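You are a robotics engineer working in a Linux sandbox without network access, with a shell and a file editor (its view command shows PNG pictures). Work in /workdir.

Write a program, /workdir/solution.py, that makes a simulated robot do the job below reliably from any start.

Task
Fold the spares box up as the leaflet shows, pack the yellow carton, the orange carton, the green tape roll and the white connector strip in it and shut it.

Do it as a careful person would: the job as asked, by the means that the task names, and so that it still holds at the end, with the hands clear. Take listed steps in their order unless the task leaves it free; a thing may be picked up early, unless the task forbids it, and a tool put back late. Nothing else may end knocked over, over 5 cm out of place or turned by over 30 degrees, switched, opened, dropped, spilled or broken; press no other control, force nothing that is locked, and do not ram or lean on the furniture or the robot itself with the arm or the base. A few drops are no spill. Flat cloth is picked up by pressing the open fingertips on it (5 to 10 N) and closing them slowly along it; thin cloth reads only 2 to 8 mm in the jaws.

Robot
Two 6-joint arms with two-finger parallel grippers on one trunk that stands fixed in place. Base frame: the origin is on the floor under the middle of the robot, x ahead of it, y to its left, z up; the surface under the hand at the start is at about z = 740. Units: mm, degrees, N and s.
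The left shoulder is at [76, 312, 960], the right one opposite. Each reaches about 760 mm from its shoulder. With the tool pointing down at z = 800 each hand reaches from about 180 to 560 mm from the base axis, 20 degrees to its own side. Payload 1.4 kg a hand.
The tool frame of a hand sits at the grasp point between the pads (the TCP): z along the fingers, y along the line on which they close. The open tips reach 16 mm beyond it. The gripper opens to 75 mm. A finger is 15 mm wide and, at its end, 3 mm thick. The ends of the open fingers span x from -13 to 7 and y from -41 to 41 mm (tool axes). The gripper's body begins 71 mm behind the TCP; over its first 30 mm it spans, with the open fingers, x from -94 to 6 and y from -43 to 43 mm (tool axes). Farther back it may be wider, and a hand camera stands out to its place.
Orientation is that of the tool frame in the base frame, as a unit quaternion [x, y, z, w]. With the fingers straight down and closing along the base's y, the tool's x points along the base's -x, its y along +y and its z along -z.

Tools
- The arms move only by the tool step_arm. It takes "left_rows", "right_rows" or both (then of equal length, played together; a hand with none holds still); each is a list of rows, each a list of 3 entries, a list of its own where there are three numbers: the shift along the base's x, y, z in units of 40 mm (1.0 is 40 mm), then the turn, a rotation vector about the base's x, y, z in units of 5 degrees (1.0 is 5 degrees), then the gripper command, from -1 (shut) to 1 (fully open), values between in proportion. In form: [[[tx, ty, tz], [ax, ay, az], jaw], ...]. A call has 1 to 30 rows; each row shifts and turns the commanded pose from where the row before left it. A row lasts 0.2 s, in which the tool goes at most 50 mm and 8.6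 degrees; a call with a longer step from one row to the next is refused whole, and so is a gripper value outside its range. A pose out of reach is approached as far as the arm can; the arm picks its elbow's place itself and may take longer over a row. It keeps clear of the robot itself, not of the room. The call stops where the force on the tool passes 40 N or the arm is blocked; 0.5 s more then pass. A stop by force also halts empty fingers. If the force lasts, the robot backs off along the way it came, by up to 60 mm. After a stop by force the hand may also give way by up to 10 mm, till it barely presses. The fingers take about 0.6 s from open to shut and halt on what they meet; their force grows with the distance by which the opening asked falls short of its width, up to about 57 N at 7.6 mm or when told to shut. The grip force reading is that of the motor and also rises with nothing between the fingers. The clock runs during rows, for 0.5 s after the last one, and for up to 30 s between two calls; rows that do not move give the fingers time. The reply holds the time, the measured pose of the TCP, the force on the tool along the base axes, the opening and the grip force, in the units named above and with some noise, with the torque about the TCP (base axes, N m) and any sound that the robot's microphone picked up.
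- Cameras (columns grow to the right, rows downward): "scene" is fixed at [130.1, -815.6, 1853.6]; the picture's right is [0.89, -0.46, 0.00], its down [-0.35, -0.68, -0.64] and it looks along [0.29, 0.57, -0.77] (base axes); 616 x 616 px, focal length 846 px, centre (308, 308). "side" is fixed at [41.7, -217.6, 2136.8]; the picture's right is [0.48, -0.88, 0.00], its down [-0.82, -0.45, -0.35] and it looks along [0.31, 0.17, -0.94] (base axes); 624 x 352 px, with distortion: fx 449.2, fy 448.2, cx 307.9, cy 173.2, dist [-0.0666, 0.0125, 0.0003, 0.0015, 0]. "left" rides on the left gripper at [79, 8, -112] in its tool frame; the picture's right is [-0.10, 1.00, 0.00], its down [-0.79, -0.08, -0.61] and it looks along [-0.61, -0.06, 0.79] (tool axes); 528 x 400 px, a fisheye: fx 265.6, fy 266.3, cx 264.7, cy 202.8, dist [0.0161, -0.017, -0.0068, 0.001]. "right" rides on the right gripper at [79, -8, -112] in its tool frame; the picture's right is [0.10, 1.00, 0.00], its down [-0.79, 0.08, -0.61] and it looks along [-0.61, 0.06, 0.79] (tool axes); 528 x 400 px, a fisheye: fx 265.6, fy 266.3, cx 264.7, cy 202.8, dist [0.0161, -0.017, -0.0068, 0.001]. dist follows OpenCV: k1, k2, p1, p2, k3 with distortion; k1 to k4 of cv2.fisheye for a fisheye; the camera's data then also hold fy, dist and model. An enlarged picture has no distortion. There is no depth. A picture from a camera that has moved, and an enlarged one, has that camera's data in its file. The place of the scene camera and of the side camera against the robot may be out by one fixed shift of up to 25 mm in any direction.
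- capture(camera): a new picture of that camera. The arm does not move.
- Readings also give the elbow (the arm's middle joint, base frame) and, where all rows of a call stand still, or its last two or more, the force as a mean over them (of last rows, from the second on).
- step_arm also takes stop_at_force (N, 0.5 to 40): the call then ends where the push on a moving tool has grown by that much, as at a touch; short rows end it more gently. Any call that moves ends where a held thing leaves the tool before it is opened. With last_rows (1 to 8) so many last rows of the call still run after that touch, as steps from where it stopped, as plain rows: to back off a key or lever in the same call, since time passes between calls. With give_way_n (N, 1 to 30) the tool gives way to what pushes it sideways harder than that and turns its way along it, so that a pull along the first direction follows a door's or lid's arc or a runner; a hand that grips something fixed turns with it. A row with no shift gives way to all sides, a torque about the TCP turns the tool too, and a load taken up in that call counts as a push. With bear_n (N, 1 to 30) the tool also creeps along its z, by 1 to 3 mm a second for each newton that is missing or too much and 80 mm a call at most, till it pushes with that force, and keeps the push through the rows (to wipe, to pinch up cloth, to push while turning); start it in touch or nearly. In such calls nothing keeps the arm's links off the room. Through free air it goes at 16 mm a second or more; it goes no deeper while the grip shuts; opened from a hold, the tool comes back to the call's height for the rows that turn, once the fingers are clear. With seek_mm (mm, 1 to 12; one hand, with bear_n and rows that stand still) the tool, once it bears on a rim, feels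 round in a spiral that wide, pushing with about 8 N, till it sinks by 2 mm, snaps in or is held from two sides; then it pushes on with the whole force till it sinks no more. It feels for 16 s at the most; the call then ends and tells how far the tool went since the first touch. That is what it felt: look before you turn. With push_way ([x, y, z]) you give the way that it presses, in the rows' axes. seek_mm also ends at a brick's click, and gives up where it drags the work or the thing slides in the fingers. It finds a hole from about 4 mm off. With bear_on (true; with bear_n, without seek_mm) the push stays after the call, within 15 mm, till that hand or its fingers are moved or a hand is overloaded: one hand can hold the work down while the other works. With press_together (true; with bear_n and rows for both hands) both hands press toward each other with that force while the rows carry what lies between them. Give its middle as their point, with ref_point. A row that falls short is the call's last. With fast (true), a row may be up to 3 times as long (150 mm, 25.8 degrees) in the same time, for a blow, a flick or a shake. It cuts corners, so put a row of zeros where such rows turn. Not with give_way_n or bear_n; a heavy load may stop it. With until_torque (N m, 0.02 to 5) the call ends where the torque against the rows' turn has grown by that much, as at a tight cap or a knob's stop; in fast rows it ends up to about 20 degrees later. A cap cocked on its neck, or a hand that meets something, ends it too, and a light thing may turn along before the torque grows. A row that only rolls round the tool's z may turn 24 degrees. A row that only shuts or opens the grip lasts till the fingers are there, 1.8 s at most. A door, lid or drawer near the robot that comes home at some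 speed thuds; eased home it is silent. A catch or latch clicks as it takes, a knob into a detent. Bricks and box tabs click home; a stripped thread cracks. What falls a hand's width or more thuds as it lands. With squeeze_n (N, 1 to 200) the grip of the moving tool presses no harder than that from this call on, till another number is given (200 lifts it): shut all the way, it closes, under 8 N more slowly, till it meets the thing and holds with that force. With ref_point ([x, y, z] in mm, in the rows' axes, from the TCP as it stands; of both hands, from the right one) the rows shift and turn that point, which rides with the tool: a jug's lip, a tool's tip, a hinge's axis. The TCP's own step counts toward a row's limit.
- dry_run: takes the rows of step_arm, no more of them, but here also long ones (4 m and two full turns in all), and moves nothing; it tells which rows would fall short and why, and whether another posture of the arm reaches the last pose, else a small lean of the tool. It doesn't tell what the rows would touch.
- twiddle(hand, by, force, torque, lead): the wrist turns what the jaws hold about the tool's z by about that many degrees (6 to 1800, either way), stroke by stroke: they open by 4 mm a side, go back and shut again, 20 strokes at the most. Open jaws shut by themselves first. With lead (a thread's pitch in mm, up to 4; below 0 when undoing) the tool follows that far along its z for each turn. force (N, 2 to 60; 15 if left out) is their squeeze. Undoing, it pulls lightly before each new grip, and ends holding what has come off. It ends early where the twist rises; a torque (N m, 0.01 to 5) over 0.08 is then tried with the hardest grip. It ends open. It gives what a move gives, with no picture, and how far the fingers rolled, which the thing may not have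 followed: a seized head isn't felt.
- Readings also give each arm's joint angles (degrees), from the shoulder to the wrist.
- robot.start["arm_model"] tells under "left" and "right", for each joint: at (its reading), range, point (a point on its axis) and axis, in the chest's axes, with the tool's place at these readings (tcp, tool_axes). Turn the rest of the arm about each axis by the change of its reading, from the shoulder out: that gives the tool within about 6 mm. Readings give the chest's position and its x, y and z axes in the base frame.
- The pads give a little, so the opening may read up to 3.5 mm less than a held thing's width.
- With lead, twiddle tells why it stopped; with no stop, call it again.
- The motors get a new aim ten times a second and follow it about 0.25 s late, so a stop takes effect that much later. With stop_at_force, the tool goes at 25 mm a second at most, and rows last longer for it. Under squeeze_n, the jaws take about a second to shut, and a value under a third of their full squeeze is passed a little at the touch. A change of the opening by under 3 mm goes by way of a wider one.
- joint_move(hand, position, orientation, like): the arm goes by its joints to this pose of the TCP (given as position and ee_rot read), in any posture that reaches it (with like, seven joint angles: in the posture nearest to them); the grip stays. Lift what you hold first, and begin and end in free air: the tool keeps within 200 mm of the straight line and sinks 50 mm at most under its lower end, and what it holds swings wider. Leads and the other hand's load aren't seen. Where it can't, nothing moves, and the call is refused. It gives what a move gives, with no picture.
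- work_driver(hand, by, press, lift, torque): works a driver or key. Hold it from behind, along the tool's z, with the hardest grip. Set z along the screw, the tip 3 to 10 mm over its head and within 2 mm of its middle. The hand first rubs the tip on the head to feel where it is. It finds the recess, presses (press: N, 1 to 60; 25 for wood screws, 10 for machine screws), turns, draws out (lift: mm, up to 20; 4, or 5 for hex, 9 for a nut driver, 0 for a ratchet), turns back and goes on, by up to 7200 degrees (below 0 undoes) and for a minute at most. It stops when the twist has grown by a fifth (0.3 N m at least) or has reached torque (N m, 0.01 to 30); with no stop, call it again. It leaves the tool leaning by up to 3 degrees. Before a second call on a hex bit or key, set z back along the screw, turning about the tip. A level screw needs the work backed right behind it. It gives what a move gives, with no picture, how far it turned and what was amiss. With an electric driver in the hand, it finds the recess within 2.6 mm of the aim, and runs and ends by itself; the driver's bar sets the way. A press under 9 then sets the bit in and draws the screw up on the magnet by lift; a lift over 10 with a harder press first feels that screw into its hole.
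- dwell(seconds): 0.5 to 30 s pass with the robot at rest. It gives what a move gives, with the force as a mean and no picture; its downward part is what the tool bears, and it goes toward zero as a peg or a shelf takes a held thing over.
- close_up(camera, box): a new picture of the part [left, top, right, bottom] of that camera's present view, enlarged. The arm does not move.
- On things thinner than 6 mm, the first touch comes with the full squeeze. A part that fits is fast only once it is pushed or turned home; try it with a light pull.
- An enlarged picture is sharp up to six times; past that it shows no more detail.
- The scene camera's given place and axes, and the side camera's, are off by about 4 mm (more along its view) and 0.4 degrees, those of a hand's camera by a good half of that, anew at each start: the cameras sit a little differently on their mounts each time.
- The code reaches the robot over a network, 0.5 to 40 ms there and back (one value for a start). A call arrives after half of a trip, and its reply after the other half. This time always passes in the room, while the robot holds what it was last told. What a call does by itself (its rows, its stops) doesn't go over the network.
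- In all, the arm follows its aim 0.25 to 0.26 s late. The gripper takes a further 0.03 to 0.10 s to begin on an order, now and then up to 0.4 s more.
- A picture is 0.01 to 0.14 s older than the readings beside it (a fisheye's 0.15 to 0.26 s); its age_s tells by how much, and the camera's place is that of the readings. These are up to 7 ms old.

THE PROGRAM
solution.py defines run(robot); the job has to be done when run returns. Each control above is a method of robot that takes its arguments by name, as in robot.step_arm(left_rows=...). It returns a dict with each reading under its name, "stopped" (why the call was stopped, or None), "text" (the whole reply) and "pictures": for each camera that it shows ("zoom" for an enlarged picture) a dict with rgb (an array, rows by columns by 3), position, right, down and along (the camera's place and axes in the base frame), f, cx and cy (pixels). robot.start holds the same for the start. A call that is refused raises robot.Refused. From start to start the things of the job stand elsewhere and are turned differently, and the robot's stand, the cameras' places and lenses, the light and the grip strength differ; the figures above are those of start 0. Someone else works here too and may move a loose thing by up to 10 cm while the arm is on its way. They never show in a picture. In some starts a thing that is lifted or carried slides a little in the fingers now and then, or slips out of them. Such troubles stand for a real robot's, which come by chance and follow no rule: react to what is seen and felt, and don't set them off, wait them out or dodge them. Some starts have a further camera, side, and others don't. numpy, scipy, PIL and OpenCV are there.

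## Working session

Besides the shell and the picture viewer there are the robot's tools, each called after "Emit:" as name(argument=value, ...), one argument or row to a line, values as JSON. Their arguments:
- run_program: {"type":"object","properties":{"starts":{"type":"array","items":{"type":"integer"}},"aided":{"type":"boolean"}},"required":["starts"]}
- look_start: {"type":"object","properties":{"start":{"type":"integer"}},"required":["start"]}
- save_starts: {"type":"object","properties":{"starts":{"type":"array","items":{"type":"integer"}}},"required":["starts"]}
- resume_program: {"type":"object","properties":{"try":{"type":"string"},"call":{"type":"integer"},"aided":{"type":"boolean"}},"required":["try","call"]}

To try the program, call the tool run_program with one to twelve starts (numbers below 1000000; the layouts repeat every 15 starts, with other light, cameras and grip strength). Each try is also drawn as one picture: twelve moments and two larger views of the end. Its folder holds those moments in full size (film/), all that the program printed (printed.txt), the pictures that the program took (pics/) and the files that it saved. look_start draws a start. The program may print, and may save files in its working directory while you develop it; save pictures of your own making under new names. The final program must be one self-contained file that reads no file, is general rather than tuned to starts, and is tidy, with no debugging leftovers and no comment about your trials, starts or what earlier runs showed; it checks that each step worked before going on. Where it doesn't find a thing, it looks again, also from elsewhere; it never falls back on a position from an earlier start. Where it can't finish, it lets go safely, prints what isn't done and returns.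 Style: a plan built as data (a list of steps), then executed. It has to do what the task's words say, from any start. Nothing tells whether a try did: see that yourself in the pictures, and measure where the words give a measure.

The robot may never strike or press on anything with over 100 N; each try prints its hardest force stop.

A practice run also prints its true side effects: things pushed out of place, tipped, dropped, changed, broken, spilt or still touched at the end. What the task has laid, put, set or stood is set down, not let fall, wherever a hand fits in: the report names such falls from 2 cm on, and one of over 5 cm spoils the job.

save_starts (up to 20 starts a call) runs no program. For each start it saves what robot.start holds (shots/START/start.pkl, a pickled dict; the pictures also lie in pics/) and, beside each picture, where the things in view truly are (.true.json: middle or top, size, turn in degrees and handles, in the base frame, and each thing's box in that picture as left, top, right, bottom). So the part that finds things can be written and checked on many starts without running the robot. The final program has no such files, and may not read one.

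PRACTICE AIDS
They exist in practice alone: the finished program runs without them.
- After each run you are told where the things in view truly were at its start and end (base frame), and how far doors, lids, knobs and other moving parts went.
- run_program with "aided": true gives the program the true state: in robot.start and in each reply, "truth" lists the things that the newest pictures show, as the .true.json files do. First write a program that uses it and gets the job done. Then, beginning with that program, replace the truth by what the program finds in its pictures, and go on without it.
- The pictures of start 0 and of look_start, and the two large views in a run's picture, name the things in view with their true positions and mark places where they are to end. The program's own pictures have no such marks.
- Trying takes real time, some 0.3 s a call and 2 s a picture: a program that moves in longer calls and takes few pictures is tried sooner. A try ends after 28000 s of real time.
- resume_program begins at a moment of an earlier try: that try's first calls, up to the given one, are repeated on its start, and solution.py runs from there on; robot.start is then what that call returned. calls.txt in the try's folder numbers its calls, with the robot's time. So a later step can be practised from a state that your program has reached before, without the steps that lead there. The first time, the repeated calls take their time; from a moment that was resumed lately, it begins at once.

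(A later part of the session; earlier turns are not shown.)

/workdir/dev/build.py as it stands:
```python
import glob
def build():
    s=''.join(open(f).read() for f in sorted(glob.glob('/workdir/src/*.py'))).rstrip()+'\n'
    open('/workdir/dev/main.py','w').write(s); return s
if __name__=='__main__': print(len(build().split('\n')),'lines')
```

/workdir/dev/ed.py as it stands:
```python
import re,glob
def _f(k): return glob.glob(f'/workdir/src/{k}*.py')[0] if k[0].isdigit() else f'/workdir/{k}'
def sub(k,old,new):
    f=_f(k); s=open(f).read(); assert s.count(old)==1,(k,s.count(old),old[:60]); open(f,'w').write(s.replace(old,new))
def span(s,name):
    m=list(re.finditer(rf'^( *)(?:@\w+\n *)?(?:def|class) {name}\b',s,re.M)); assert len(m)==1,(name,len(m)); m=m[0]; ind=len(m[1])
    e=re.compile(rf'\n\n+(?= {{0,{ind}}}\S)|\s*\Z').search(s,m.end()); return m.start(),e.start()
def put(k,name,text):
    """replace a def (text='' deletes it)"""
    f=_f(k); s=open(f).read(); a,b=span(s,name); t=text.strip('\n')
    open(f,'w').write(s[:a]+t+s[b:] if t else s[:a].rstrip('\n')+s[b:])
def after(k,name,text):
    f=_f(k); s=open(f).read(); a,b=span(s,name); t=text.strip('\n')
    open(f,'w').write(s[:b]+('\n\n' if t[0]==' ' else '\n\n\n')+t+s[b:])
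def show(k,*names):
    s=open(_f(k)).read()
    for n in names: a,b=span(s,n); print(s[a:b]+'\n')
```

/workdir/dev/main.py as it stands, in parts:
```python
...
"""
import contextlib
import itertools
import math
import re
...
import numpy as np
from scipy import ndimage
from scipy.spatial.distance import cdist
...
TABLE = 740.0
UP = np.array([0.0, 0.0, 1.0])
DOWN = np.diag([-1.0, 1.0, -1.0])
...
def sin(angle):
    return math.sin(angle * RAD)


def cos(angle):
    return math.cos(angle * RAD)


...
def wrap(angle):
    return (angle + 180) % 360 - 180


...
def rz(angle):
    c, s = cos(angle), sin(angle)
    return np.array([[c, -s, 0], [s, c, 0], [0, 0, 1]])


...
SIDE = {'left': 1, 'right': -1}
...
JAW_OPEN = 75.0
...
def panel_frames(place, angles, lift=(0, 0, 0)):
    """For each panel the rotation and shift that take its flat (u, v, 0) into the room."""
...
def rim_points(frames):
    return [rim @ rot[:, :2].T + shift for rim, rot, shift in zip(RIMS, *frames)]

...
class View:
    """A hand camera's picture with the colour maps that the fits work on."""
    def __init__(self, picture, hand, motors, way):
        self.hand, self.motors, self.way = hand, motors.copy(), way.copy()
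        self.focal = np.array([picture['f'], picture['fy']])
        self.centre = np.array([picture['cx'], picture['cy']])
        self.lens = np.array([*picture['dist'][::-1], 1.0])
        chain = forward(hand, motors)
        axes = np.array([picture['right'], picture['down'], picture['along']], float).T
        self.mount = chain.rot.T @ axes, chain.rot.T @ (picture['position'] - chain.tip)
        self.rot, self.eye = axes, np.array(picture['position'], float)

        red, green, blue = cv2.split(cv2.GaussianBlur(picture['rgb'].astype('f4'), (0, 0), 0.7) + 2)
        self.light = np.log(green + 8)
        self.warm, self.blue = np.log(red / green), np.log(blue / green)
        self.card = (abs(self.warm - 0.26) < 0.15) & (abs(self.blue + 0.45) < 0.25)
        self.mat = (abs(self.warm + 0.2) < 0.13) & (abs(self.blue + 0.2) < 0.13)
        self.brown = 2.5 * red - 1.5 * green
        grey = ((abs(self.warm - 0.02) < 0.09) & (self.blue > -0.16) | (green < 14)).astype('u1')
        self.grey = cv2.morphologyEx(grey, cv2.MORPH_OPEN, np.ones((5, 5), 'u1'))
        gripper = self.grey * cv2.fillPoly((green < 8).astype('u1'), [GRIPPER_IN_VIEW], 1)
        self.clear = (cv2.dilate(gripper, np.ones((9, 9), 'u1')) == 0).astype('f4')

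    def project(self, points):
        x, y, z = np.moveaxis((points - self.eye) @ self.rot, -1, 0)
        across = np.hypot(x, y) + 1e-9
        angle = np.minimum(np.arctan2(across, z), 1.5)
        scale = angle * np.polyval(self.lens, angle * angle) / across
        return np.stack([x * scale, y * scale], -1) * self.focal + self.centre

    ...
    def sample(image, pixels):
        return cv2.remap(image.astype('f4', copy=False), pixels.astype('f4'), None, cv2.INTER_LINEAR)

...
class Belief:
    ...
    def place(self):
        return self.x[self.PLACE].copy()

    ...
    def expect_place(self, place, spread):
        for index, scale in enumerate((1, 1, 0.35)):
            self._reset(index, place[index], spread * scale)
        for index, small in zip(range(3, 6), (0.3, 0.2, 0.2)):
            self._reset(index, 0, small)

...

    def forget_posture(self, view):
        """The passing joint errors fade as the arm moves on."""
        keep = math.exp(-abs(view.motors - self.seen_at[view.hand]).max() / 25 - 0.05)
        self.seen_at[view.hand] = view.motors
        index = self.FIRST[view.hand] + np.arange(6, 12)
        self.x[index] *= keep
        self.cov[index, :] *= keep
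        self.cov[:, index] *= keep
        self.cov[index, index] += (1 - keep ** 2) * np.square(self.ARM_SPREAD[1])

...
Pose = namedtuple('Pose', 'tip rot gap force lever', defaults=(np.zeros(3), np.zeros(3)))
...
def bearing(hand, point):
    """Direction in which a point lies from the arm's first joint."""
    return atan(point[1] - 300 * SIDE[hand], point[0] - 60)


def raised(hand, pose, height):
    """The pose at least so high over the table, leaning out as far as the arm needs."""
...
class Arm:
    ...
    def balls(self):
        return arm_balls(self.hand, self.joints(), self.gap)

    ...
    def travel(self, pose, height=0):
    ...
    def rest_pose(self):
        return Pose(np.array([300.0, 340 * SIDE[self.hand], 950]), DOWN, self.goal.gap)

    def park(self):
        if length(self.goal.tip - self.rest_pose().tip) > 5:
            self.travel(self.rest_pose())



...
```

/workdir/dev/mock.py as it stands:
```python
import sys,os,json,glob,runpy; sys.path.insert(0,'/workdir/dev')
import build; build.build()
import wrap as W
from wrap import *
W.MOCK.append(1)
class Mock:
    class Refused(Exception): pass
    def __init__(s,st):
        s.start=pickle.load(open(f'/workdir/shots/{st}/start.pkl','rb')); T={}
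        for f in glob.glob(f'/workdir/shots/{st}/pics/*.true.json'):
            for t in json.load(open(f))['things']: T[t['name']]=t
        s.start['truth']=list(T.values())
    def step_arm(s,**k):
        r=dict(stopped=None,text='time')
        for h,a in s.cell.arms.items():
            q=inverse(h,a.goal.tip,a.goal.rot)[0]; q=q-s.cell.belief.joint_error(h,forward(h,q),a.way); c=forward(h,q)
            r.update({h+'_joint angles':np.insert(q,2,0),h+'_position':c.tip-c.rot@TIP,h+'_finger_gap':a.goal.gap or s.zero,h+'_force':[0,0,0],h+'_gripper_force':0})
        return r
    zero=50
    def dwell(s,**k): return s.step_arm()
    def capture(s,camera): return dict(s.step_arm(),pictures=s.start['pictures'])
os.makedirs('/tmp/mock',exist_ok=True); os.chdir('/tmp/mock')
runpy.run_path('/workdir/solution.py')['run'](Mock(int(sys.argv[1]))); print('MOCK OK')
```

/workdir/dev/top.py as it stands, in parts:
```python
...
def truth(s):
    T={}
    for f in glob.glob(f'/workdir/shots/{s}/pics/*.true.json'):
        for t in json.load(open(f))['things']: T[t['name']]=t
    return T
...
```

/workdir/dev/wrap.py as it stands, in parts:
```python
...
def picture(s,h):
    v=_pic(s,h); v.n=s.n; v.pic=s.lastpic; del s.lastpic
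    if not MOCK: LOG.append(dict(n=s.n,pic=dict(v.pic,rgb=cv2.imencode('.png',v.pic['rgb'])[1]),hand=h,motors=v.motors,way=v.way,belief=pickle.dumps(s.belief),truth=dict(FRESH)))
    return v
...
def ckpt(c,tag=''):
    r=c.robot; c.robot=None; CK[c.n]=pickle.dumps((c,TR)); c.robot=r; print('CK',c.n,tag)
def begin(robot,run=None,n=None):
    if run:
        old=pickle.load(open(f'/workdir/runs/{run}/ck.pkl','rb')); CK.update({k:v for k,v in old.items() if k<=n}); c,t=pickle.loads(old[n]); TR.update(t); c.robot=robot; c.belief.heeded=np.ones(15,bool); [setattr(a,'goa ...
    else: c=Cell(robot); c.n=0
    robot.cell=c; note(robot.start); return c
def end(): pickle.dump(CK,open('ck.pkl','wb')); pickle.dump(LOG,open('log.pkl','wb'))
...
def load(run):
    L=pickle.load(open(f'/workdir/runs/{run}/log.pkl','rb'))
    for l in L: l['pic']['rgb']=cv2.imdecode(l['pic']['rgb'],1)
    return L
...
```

View /workdir/dev/a.png

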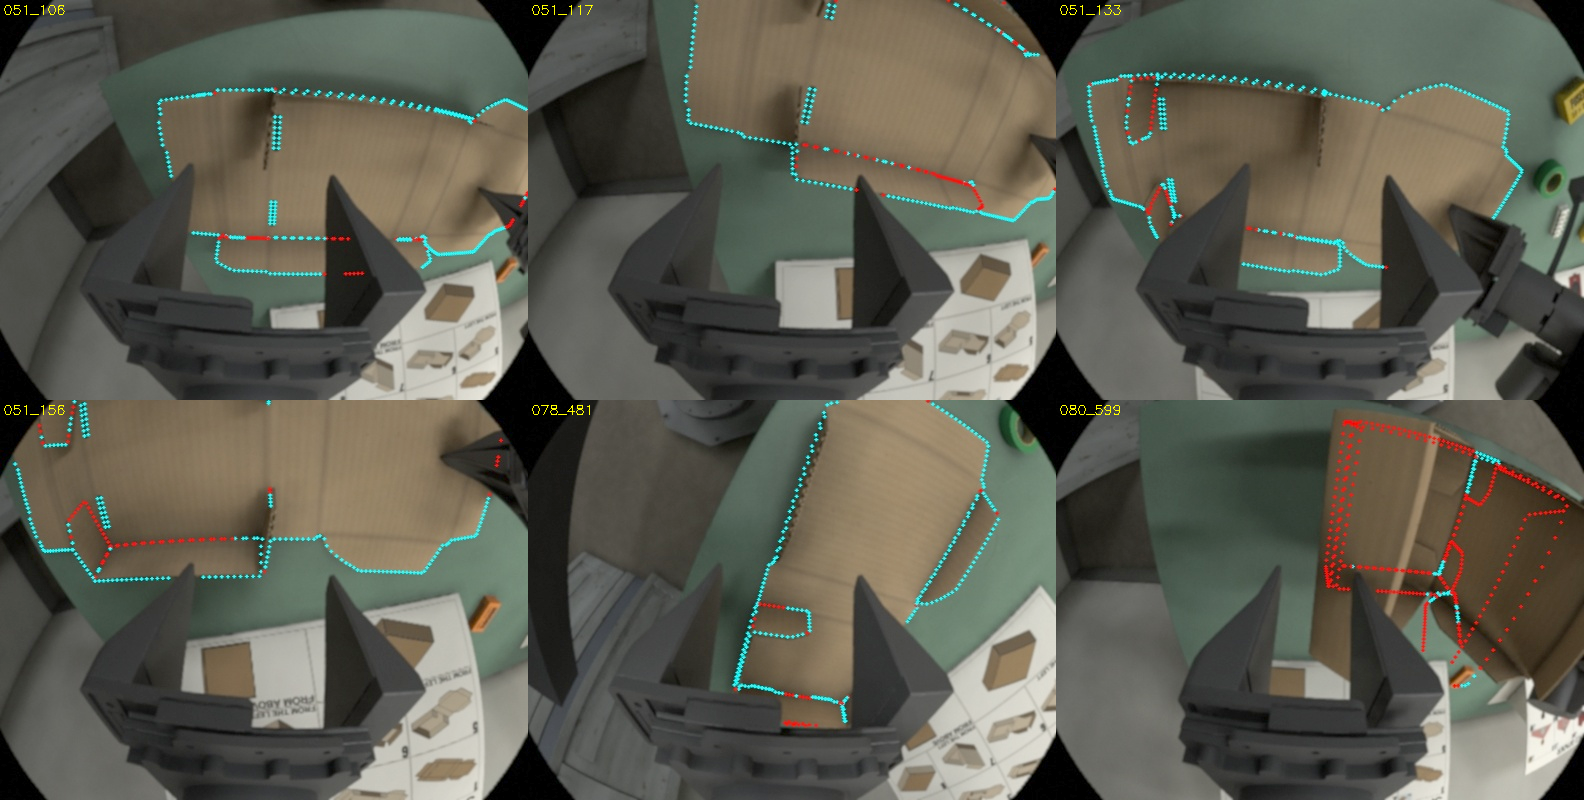

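```bash
cd /workdir/dev && cat top.py | head -30; python3 - <<EOF
from top import truth
for s in (0,3,13):
    T=truth(s)
    print(s,[(n,[round(x) for x in t.get('centre',t.get('top',[0]))],[round(x) for x in t.get('size',[])],round(t.get('yaw',0))) for n,t in T.items() if 'spares box ' not in n])
EOF
```

```text
import sys,json,glob
sys.path.insert(0,'/workdir/dev')
from vis import *
def truth(s):
    T={}
    for f in glob.glob(f'/workdir/shots/{s}/pics/*.true.json'):
        for t in json.load(open(f))['things']: T[t['name']]=t
    return T
if __name__=='__main__':
  ims=[]
  for s in range(15):
    st=pickle.load(open(f'/workdir/shots/{s}/start.pkl','rb')); b=truth(s)['spares box']
    p=tobox(st['pictures']['side'],b['centre'],b['yaw']); c,x,n,m,r=fit_flat(p,np.zeros(3),ranges=(12,7,4,3,2),sig=(20,.3))
    S=.3; y,X=np.meshgrid(np.arange(550,-750,-1/S),np.arange(1000,150,-1/S))
    P=(np.stack([X,y,X*0+740],-1)-[*b['centre'][:2],740])@rz(b['yaw'])
    u=project(c,P).astype('f4'); im=cv2.remap(p['rgb'],u[...,0],u[...,1],cv2.INTER_LINEAR); im=(255*(im/255)**.7).astype('u1')
    for gx in range(200,1000,100): cv2.line(im,(0,int((1000-gx)*S)),(8,int((1000-gx)*S)),(255,255,0))
    for gx in range(200,1000,100):
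        for gy in range(-700,501,100): cv2.circle(im,(int((550-gy)*S),int((1000-gx)*S)),1 if gy else 2,(255,255,0) if gx!=400 else (255,0,0),-1)
    cv2.putText(im,str(s),(10,20),0,.6,(255,255,255),2); ims.append(im)
  cv2.imwrite('/workdir/dev/a.png',np.vstack([np.hstack(ims[i:i+3]) for i in range(0,15,3)])[...,::-1])
0 [('spares box', [489, -187, 741], [173, 163, 3], 19), ('yellow carton', [335, 202, 749], [52, 34, 19], -115), ('orange carton', [475, 176, 749], [58, 30, 18], -90), ('green tape roll', [645, 43, 749], [47, 47, 19], 128), ('white connector strip', [571, 167, 748], [60, 20, 17], -160), ('ring burr', [355, 540, 752], [48, 39, 25], -90), ('brass thumb nut', [355, 465, 747], [20, 20, 14], -90), ('coffee grinder', [495, 465, 808], [115, 150, 136], -90), ('rusty burr', [355, 375, 755], [27, 27, 30], -90), ('hopper lid', [470, 625, 754], [86, 86, 28], -90)]
3 [('spares box', [499, -97, 741], [173, 163, 3], 148), ('yellow carton', [412, 240, 749], [52, 34, 19], 50), ('orange carton', [530, 209, 749], [58, 30, 18], 5), ('green tape roll', [404, 168, 749], [47, 47, 19], -93), ('white connector strip', [597, 140, 748], [60, 20, 17], 124), ('new burr', [400, 405, 755], [27, 27, 30], -90)]
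13 [('spares box', [417, -60, 741], [173, 163, 3], -160), ('yellow carton', [424, 275, 749], [52, 34, 19], 62), ('orange carton', [338, 176, 749], [58, 30, 18], 48), ('green tape roll', [539, 280, 749], [47, 47, 19], -80), ('white connector strip', [645, 115, 748], [60, 20, 17], 134), ('rusty burr', [355, 525, 755], [27, 27, 30], -90), ('brass thumb nut', [355, 615, 747], [20, 20, 14], -90), ('ring burr', [355, 690, 752], [48, 39, 25], -90), ('new burr', [400, 455, 755], [27, 27, 30], -90), ('coffee grinder', [495, 615, 808], [115, 150, 136], -90)]
```

```bash
cd /workdir/dev && python3 top.py
```

```text
(no output)
```

View /workdir/dev/a.png

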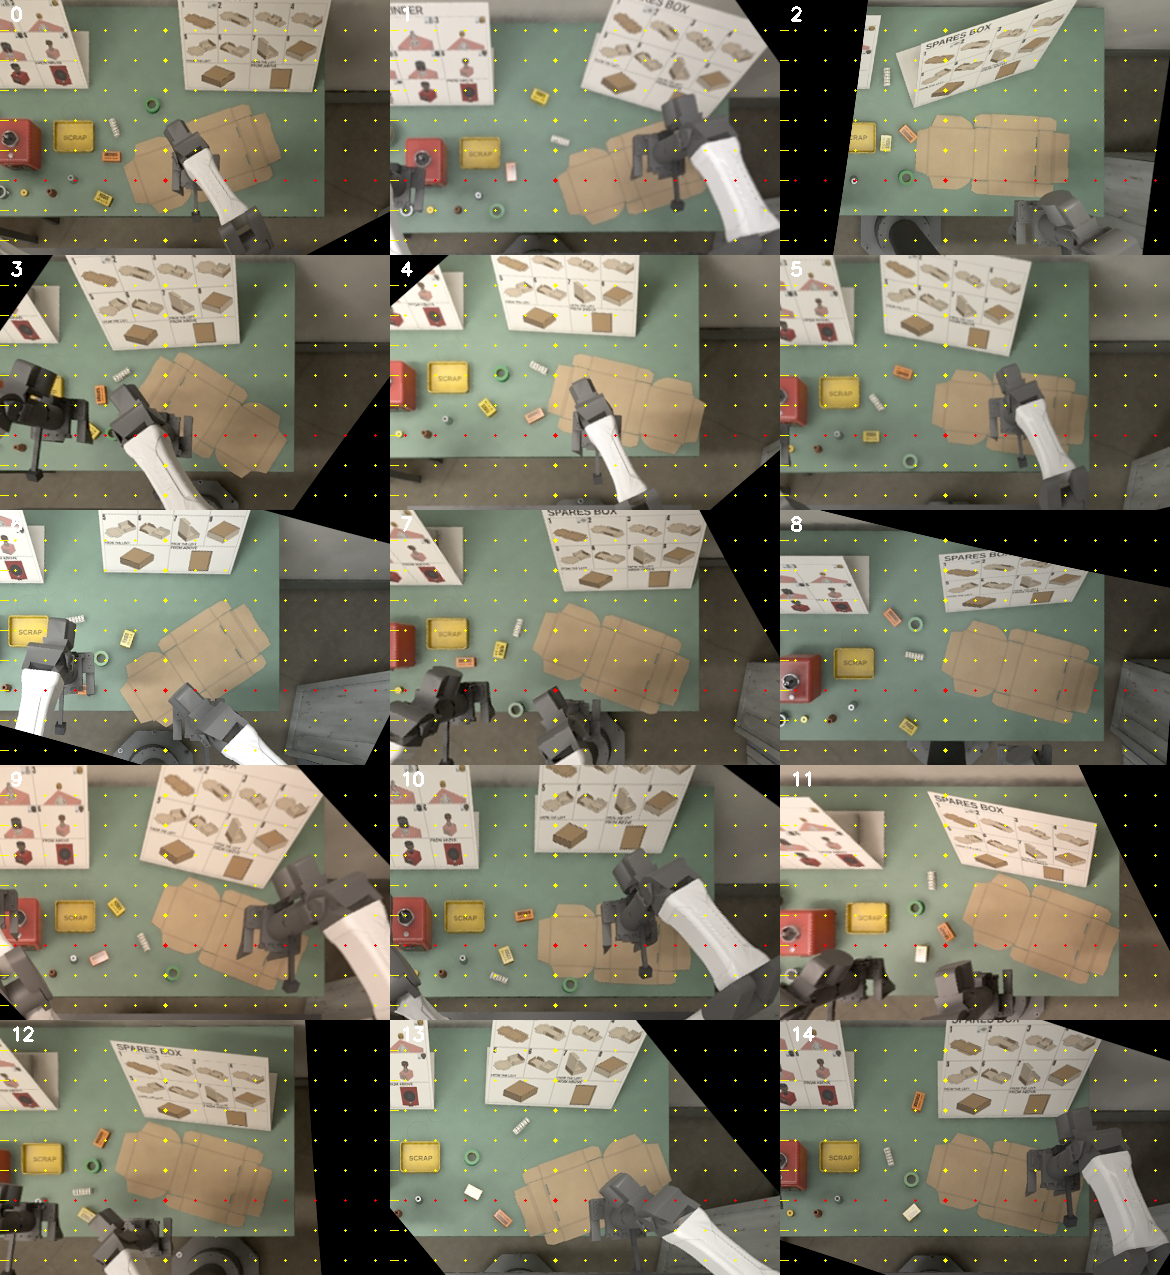

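```bash
cd /workdir/dev && cat > ../src/45_table.py <<'EOF'


# ---------------------------------------------------------------- the table and the spares

CELL = 5
GRID = np.stack(np.meshgrid(np.arange(150, 901, CELL), np.arange(-750, 651, CELL), TABLE,
                            indexing='ij'), -1)[:, :, 0]

# The ranges of colour are those of View.warm and View.blue.
Spare = namedtuple('Spare', 'size round warm blue')
SPARES = {'yellow carton': Spare((52, 34, 19), False, (0.02, 0.42), (-9, -0.85)),
          'orange carton': Spare((58, 30, 18), False, (0.45, 1.1), (-9, -0.5)),
          'green tape roll': Spare((47, 47, 19), True, (-9, -0.42), (-9, -0.3)),
          'white connector strip': Spare((60, 20, 17), False, (-0.07, 0.13), (-0.22, 0.1))}


def spare_rim(name, place, inset=0):
    """Points round the foot of a spare that lies at the place."""
    spare, angles = SPARES[name], np.arange(16) * np.pi / 8
    rim = np.c_[np.cos(angles), np.sin(angles), 0 * angles]
    if not spare.round:
        rim /= abs(rim).max(1)[:, None]
    return at_place(rim * (np.divide(spare.size, 2) - inset), place) + TABLE * UP


def spare_balls(name, place):
    radius = SPARES[name].size[2] / 2
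    return np.c_[spare_rim(name, place, radius) + radius * UP, [radius] * 16]


def _overlap(view, blob, name, place):
    """How well the outline of a blob agrees with that of a spare at the place, from 0 to 1."""
    rim = spare_rim(name, place)
    hull = cv2.convexHull(view.project(np.vstack([rim, rim + SPARES[name].size[2] * UP])).astype('f4'))
    common = cv2.intersectConvexConvex(hull, blob)[0]
    return common / (cv2.contourArea(hull) + cv2.contourArea(blob) - common)


def find_spare(view, name):
    """Each place at which the picture shows the spare, after how well it is seen there."""
    spare = SPARES[name]
    mask = (cv2.inRange(view.warm, *spare.warm) & cv2.inRange(view.blue, *spare.blue)
            & (view.light > view.ground - 0.7) & (view.clear > 0))
    mask = cv2.morphologyEx(mask, cv2.MORPH_OPEN, np.ones((3, 3), 'u1'))
    mask = cv2.morphologyEx(mask, cv2.MORPH_CLOSE, np.ones((5, 5), 'u1'))
    cells = view.project(GRID + spare.size[2] / 2 * UP)
    for contour in cv2.findContours(mask, cv2.RETR_EXTERNAL, cv2.CHAIN_APPROX_SIMPLE)[0]:
        hull = cv2.convexHull(contour)
        if cv2.contourArea(hull) < 120:
            continue
        filled = cv2.fillPoly(np.zeros_like(mask), [hull], 1)
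        round_it = cv2.dilate(filled, np.ones((13, 13), 'u1')) > cv2.dilate(filled, np.ones((5, 5), 'u1'))
        covered = GRID[view.sample(filled, cells) > 0.5, :2].astype('f4')
        if (not 0.5 < len(covered) * CELL ** 2 / spare.size[0] / spare.size[1] < 3
                or (view.mat | view.card)[round_it].mean() < 0.6):
            continue
        middle, sides, angle = cv2.minAreaRect(covered)
        blob = cv2.convexHull((hull + [(-0.5, 0), (0.5, 0), (0, -0.5), (0, 0.5)]).reshape(-1, 2).astype('f4'))
        start = np.array([*middle, angle + 90 * (sides[1] > sides[0])])
        fit = optimize.minimize(lambda place: -_overlap(view, blob, name, place), start, method='Nelder-Mead',
                                options={'initial_simplex': start + np.eye(4, 3) * (4, 4, 15),
                                         'xatol': 0.2, 'fatol': 0.002})
        if -fit.fun > 0.7:
            yield (-fit.fun - 0.7) * math.sqrt(cv2.contourArea(blob)), fit.x


class Table:
    """Where the table ends, and what stands on it apart from the things of the job."""

    LAYER = 10

    def __init__(self, views, rims):
        free = np.array([self._mat_behind(views, GRID + height * UP) for height in range(0, 301, self.LAYER)])
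        own = np.zeros(GRID.shape[:2], 'u1')
        for rim in rims:
            cv2.fillPoly(own, [self._cells(rim)[:, ::-1].copy()], 1)
        parts, _ = ndimage.label(ndimage.binary_opening(free[0], iterations=2) | ndimage.binary_dilation(own))
        mat = free[0] & np.isin(parts, parts[own > 0])
        top = cv2.fillPoly(np.zeros_like(own), [cv2.convexHull(cv2.findNonZero(mat.astype('u1')))], 1)
        self.depth = CELL * (ndimage.distance_transform_edt(top) - ndimage.distance_transform_edt(1 - top))
        free[0] |= (self.depth < 25) | ndimage.binary_dilation(own, iterations=3)
        free[0] = ~ndimage.binary_opening(~free[0])
        free = np.logical_or.accumulate(free)
        self.room = ndimage.distance_transform_edt(free, (self.LAYER, CELL, CELL)).clip(0, 255).astype('u1')

    @staticmethod
    def _mat_behind(views, points):
        mat = seen = 0
        for view in views:
            pixels = view.project(points)
            mat, seen = mat + view.sample(view.mat, pixels), seen + view.sample(view.clear, pixels)
        return mat > np.clip(0.4 * seen, 0.5, 1.5)

    @staticmethod
    def _cells(points):
        cells = np.rint((points[:, :2] - GRID[0, 0, :2]) / CELL).astype('i4')
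        return np.clip(cells, 0, np.array(GRID.shape[:2], 'i4') - 1)

    def margin(self, points):
        """How far the points are inside the table's edge at least."""
        return self.depth[tuple(self._cells(points).T)].min(initial=999)

    def clearance(self, balls):
        layers = np.clip(np.rint((balls[:, 2] - TABLE) / self.LAYER).astype(int), 0, len(self.room) - 1)
        return (self.room[(layers, *self._cells(balls).T)] - balls[:, 3]).min() - CELL
EOF
python3 - <<'EOF'
from ed import *
sub('10','from scipy import ndimage','from scipy import ndimage, optimize')
sub('10','import contextlib\n','import contextlib\nimport copy\n')
after('10','length','''
def at_place(points, place):
    """Points turned about the upright and shifted by a place: (x, y, angle)."""
    return points @ rz(place[2]).T + (place[0], place[1], 0)
''')
sub('40',"        self.brown = 2.5","        self.ground = np.median(self.light[self.mat | self.card])\n        self.brown = 2.5")
after('40','forget_posture','''
    def locate(self, views, spread):
        """Search far round the expected place for the one at which the blank covers most card."""
        points = np.vstack([0.85 * rim + 0.15 * rim.mean(0)
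                            for rim in rim_points(panel_frames((0, 0, 0), self.angles))])[::3]
        signs = [(1.5 * view.card - 2.5 * view.mat - 0.5) * view.clear for view in views]
        random, best = np.random.default_rng(0), self.place[None]
        for scatter in (1, 0.5, 0.25, 0.12, 0.06, 0.03):
            guesses = best[random.integers(len(best), size=800)]
            guesses = np.vstack([best, guesses + scatter * spread * random.normal(0, (1, 1, 0.35), (800, 3))])
            moved = np.array([at_place(points, guess) for guess in guesses])
            score = sum(view.sample(sign, view.project(moved)).sum(1) for view, sign in zip(views, signs))
            score -= (((guesses - self.place) * (1, 1, 3) / spread) ** 2).sum(1)
            best = guesses[np.argsort(-score)[:20]]
        self.expect_place((*best[0, :2], wrap(best[0, 2])), 14)
''')
after('60','look','''
    def overview(self, hand):
        """Pictures of the hand's half of the table, from high above."""
        for x, y, roll in ((390, 440, 75), (400, 300, -70), (340, 200, 0), (380, 90, 70), (340, -10, -20)):
            point = np.array([x, y * SIDE[hand], TABLE])
            pose = Pose(point, rz(bearing(hand, point) + roll * SIDE[hand]) @ DOWN, JAW_OPEN)
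            self.arms[hand].travel(raised(hand, pose, 215), 200)
            yield self.picture(hand)
        self.arms[hand].park()
''')
EOF
cat > /workdir/solution.py <<'EOF'
import sys
sys.path.insert(0,'/workdir/dev')
from wrap import *
def run(robot):
  c=begin(robot)
  try:
    for a in c.arms.values(): a.travel(a.rest_pose(),200)
    for h in SIDE: list(c.overview(h))
    ckpt(c)
  finally: end()
EOF
for s in 0 7 12 13; do python3 mock.py $s; done; python3 - <<'EOF'
import pickle
for s in range(30):
    st=pickle.load(open(f'/workdir/shots/{s}/start.pkl','rb')); print(s,[round(x) for x in st['left_position']],[round(x) for x in st['right_position']],end=' | ')
EOF
```

```text
CK 26 
MOCK OK
CK 26 
MOCK OK
CK 26 
MOCK OK
CK 26 
MOCK OK
0 [326, 525, 953] [309, -118, 952] | 1 [288, 423, 984] [373, -216, 949] | 2 [264, 460, 992] [312, -116, 989] | 3 [359, 173, 952] [323, -77, 951] | 4 [263, 466, 996] [298, -152, 995] | 5 [269, 458, 995] [348, -188, 950] | 6 [373, 262, 950] [270, -57, 950] | 7 [362, 161, 950] [317, -106, 951] | 8 [353, 491, 950] [276, -185, 1024] | 9 [354, 482, 955] [291, -163, 1014] | 10 [338, 510, 952] [304, -135, 982] | 11 [322, 79, 952] [307, -248, 1008] | 12 [306, 255, 949] [269, -54, 949] | 13 [275, 576, 951] [263, -63, 986] | 14 [344, 502, 953] [380, -233, 950] | 15 [258, 464, 989] [315, -109, 990] | 16 [286, 420, 974] [332, -266, 1017] | 17 [326, 521, 952] [353, -179, 951] | 18 [325, 226, 951] [267, -44, 951] | 19 [261, 465, 995] [306, -133, 993] | 20 [266, 78, 999] [290, -165, 979] | 21 [328, 227, 995] [267, -50, 983] | 22 [302, 143, 1010] [313, -118, 950] | 23 [278, 435, 1007] [290, -164, 1008] | 24 [330, 74, 951] [353, -177, 950] | 25 [271, 449, 1014] [346, -187, 950] | 26 [291, 422, 984] [339, -202, 951] | 27 [298, 254, 951] [265, -50, 951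] | 28 [375, 270, 951] [270, -41, 977] | 29 [276, 444, 1012] [358, -166, 950] | 
```

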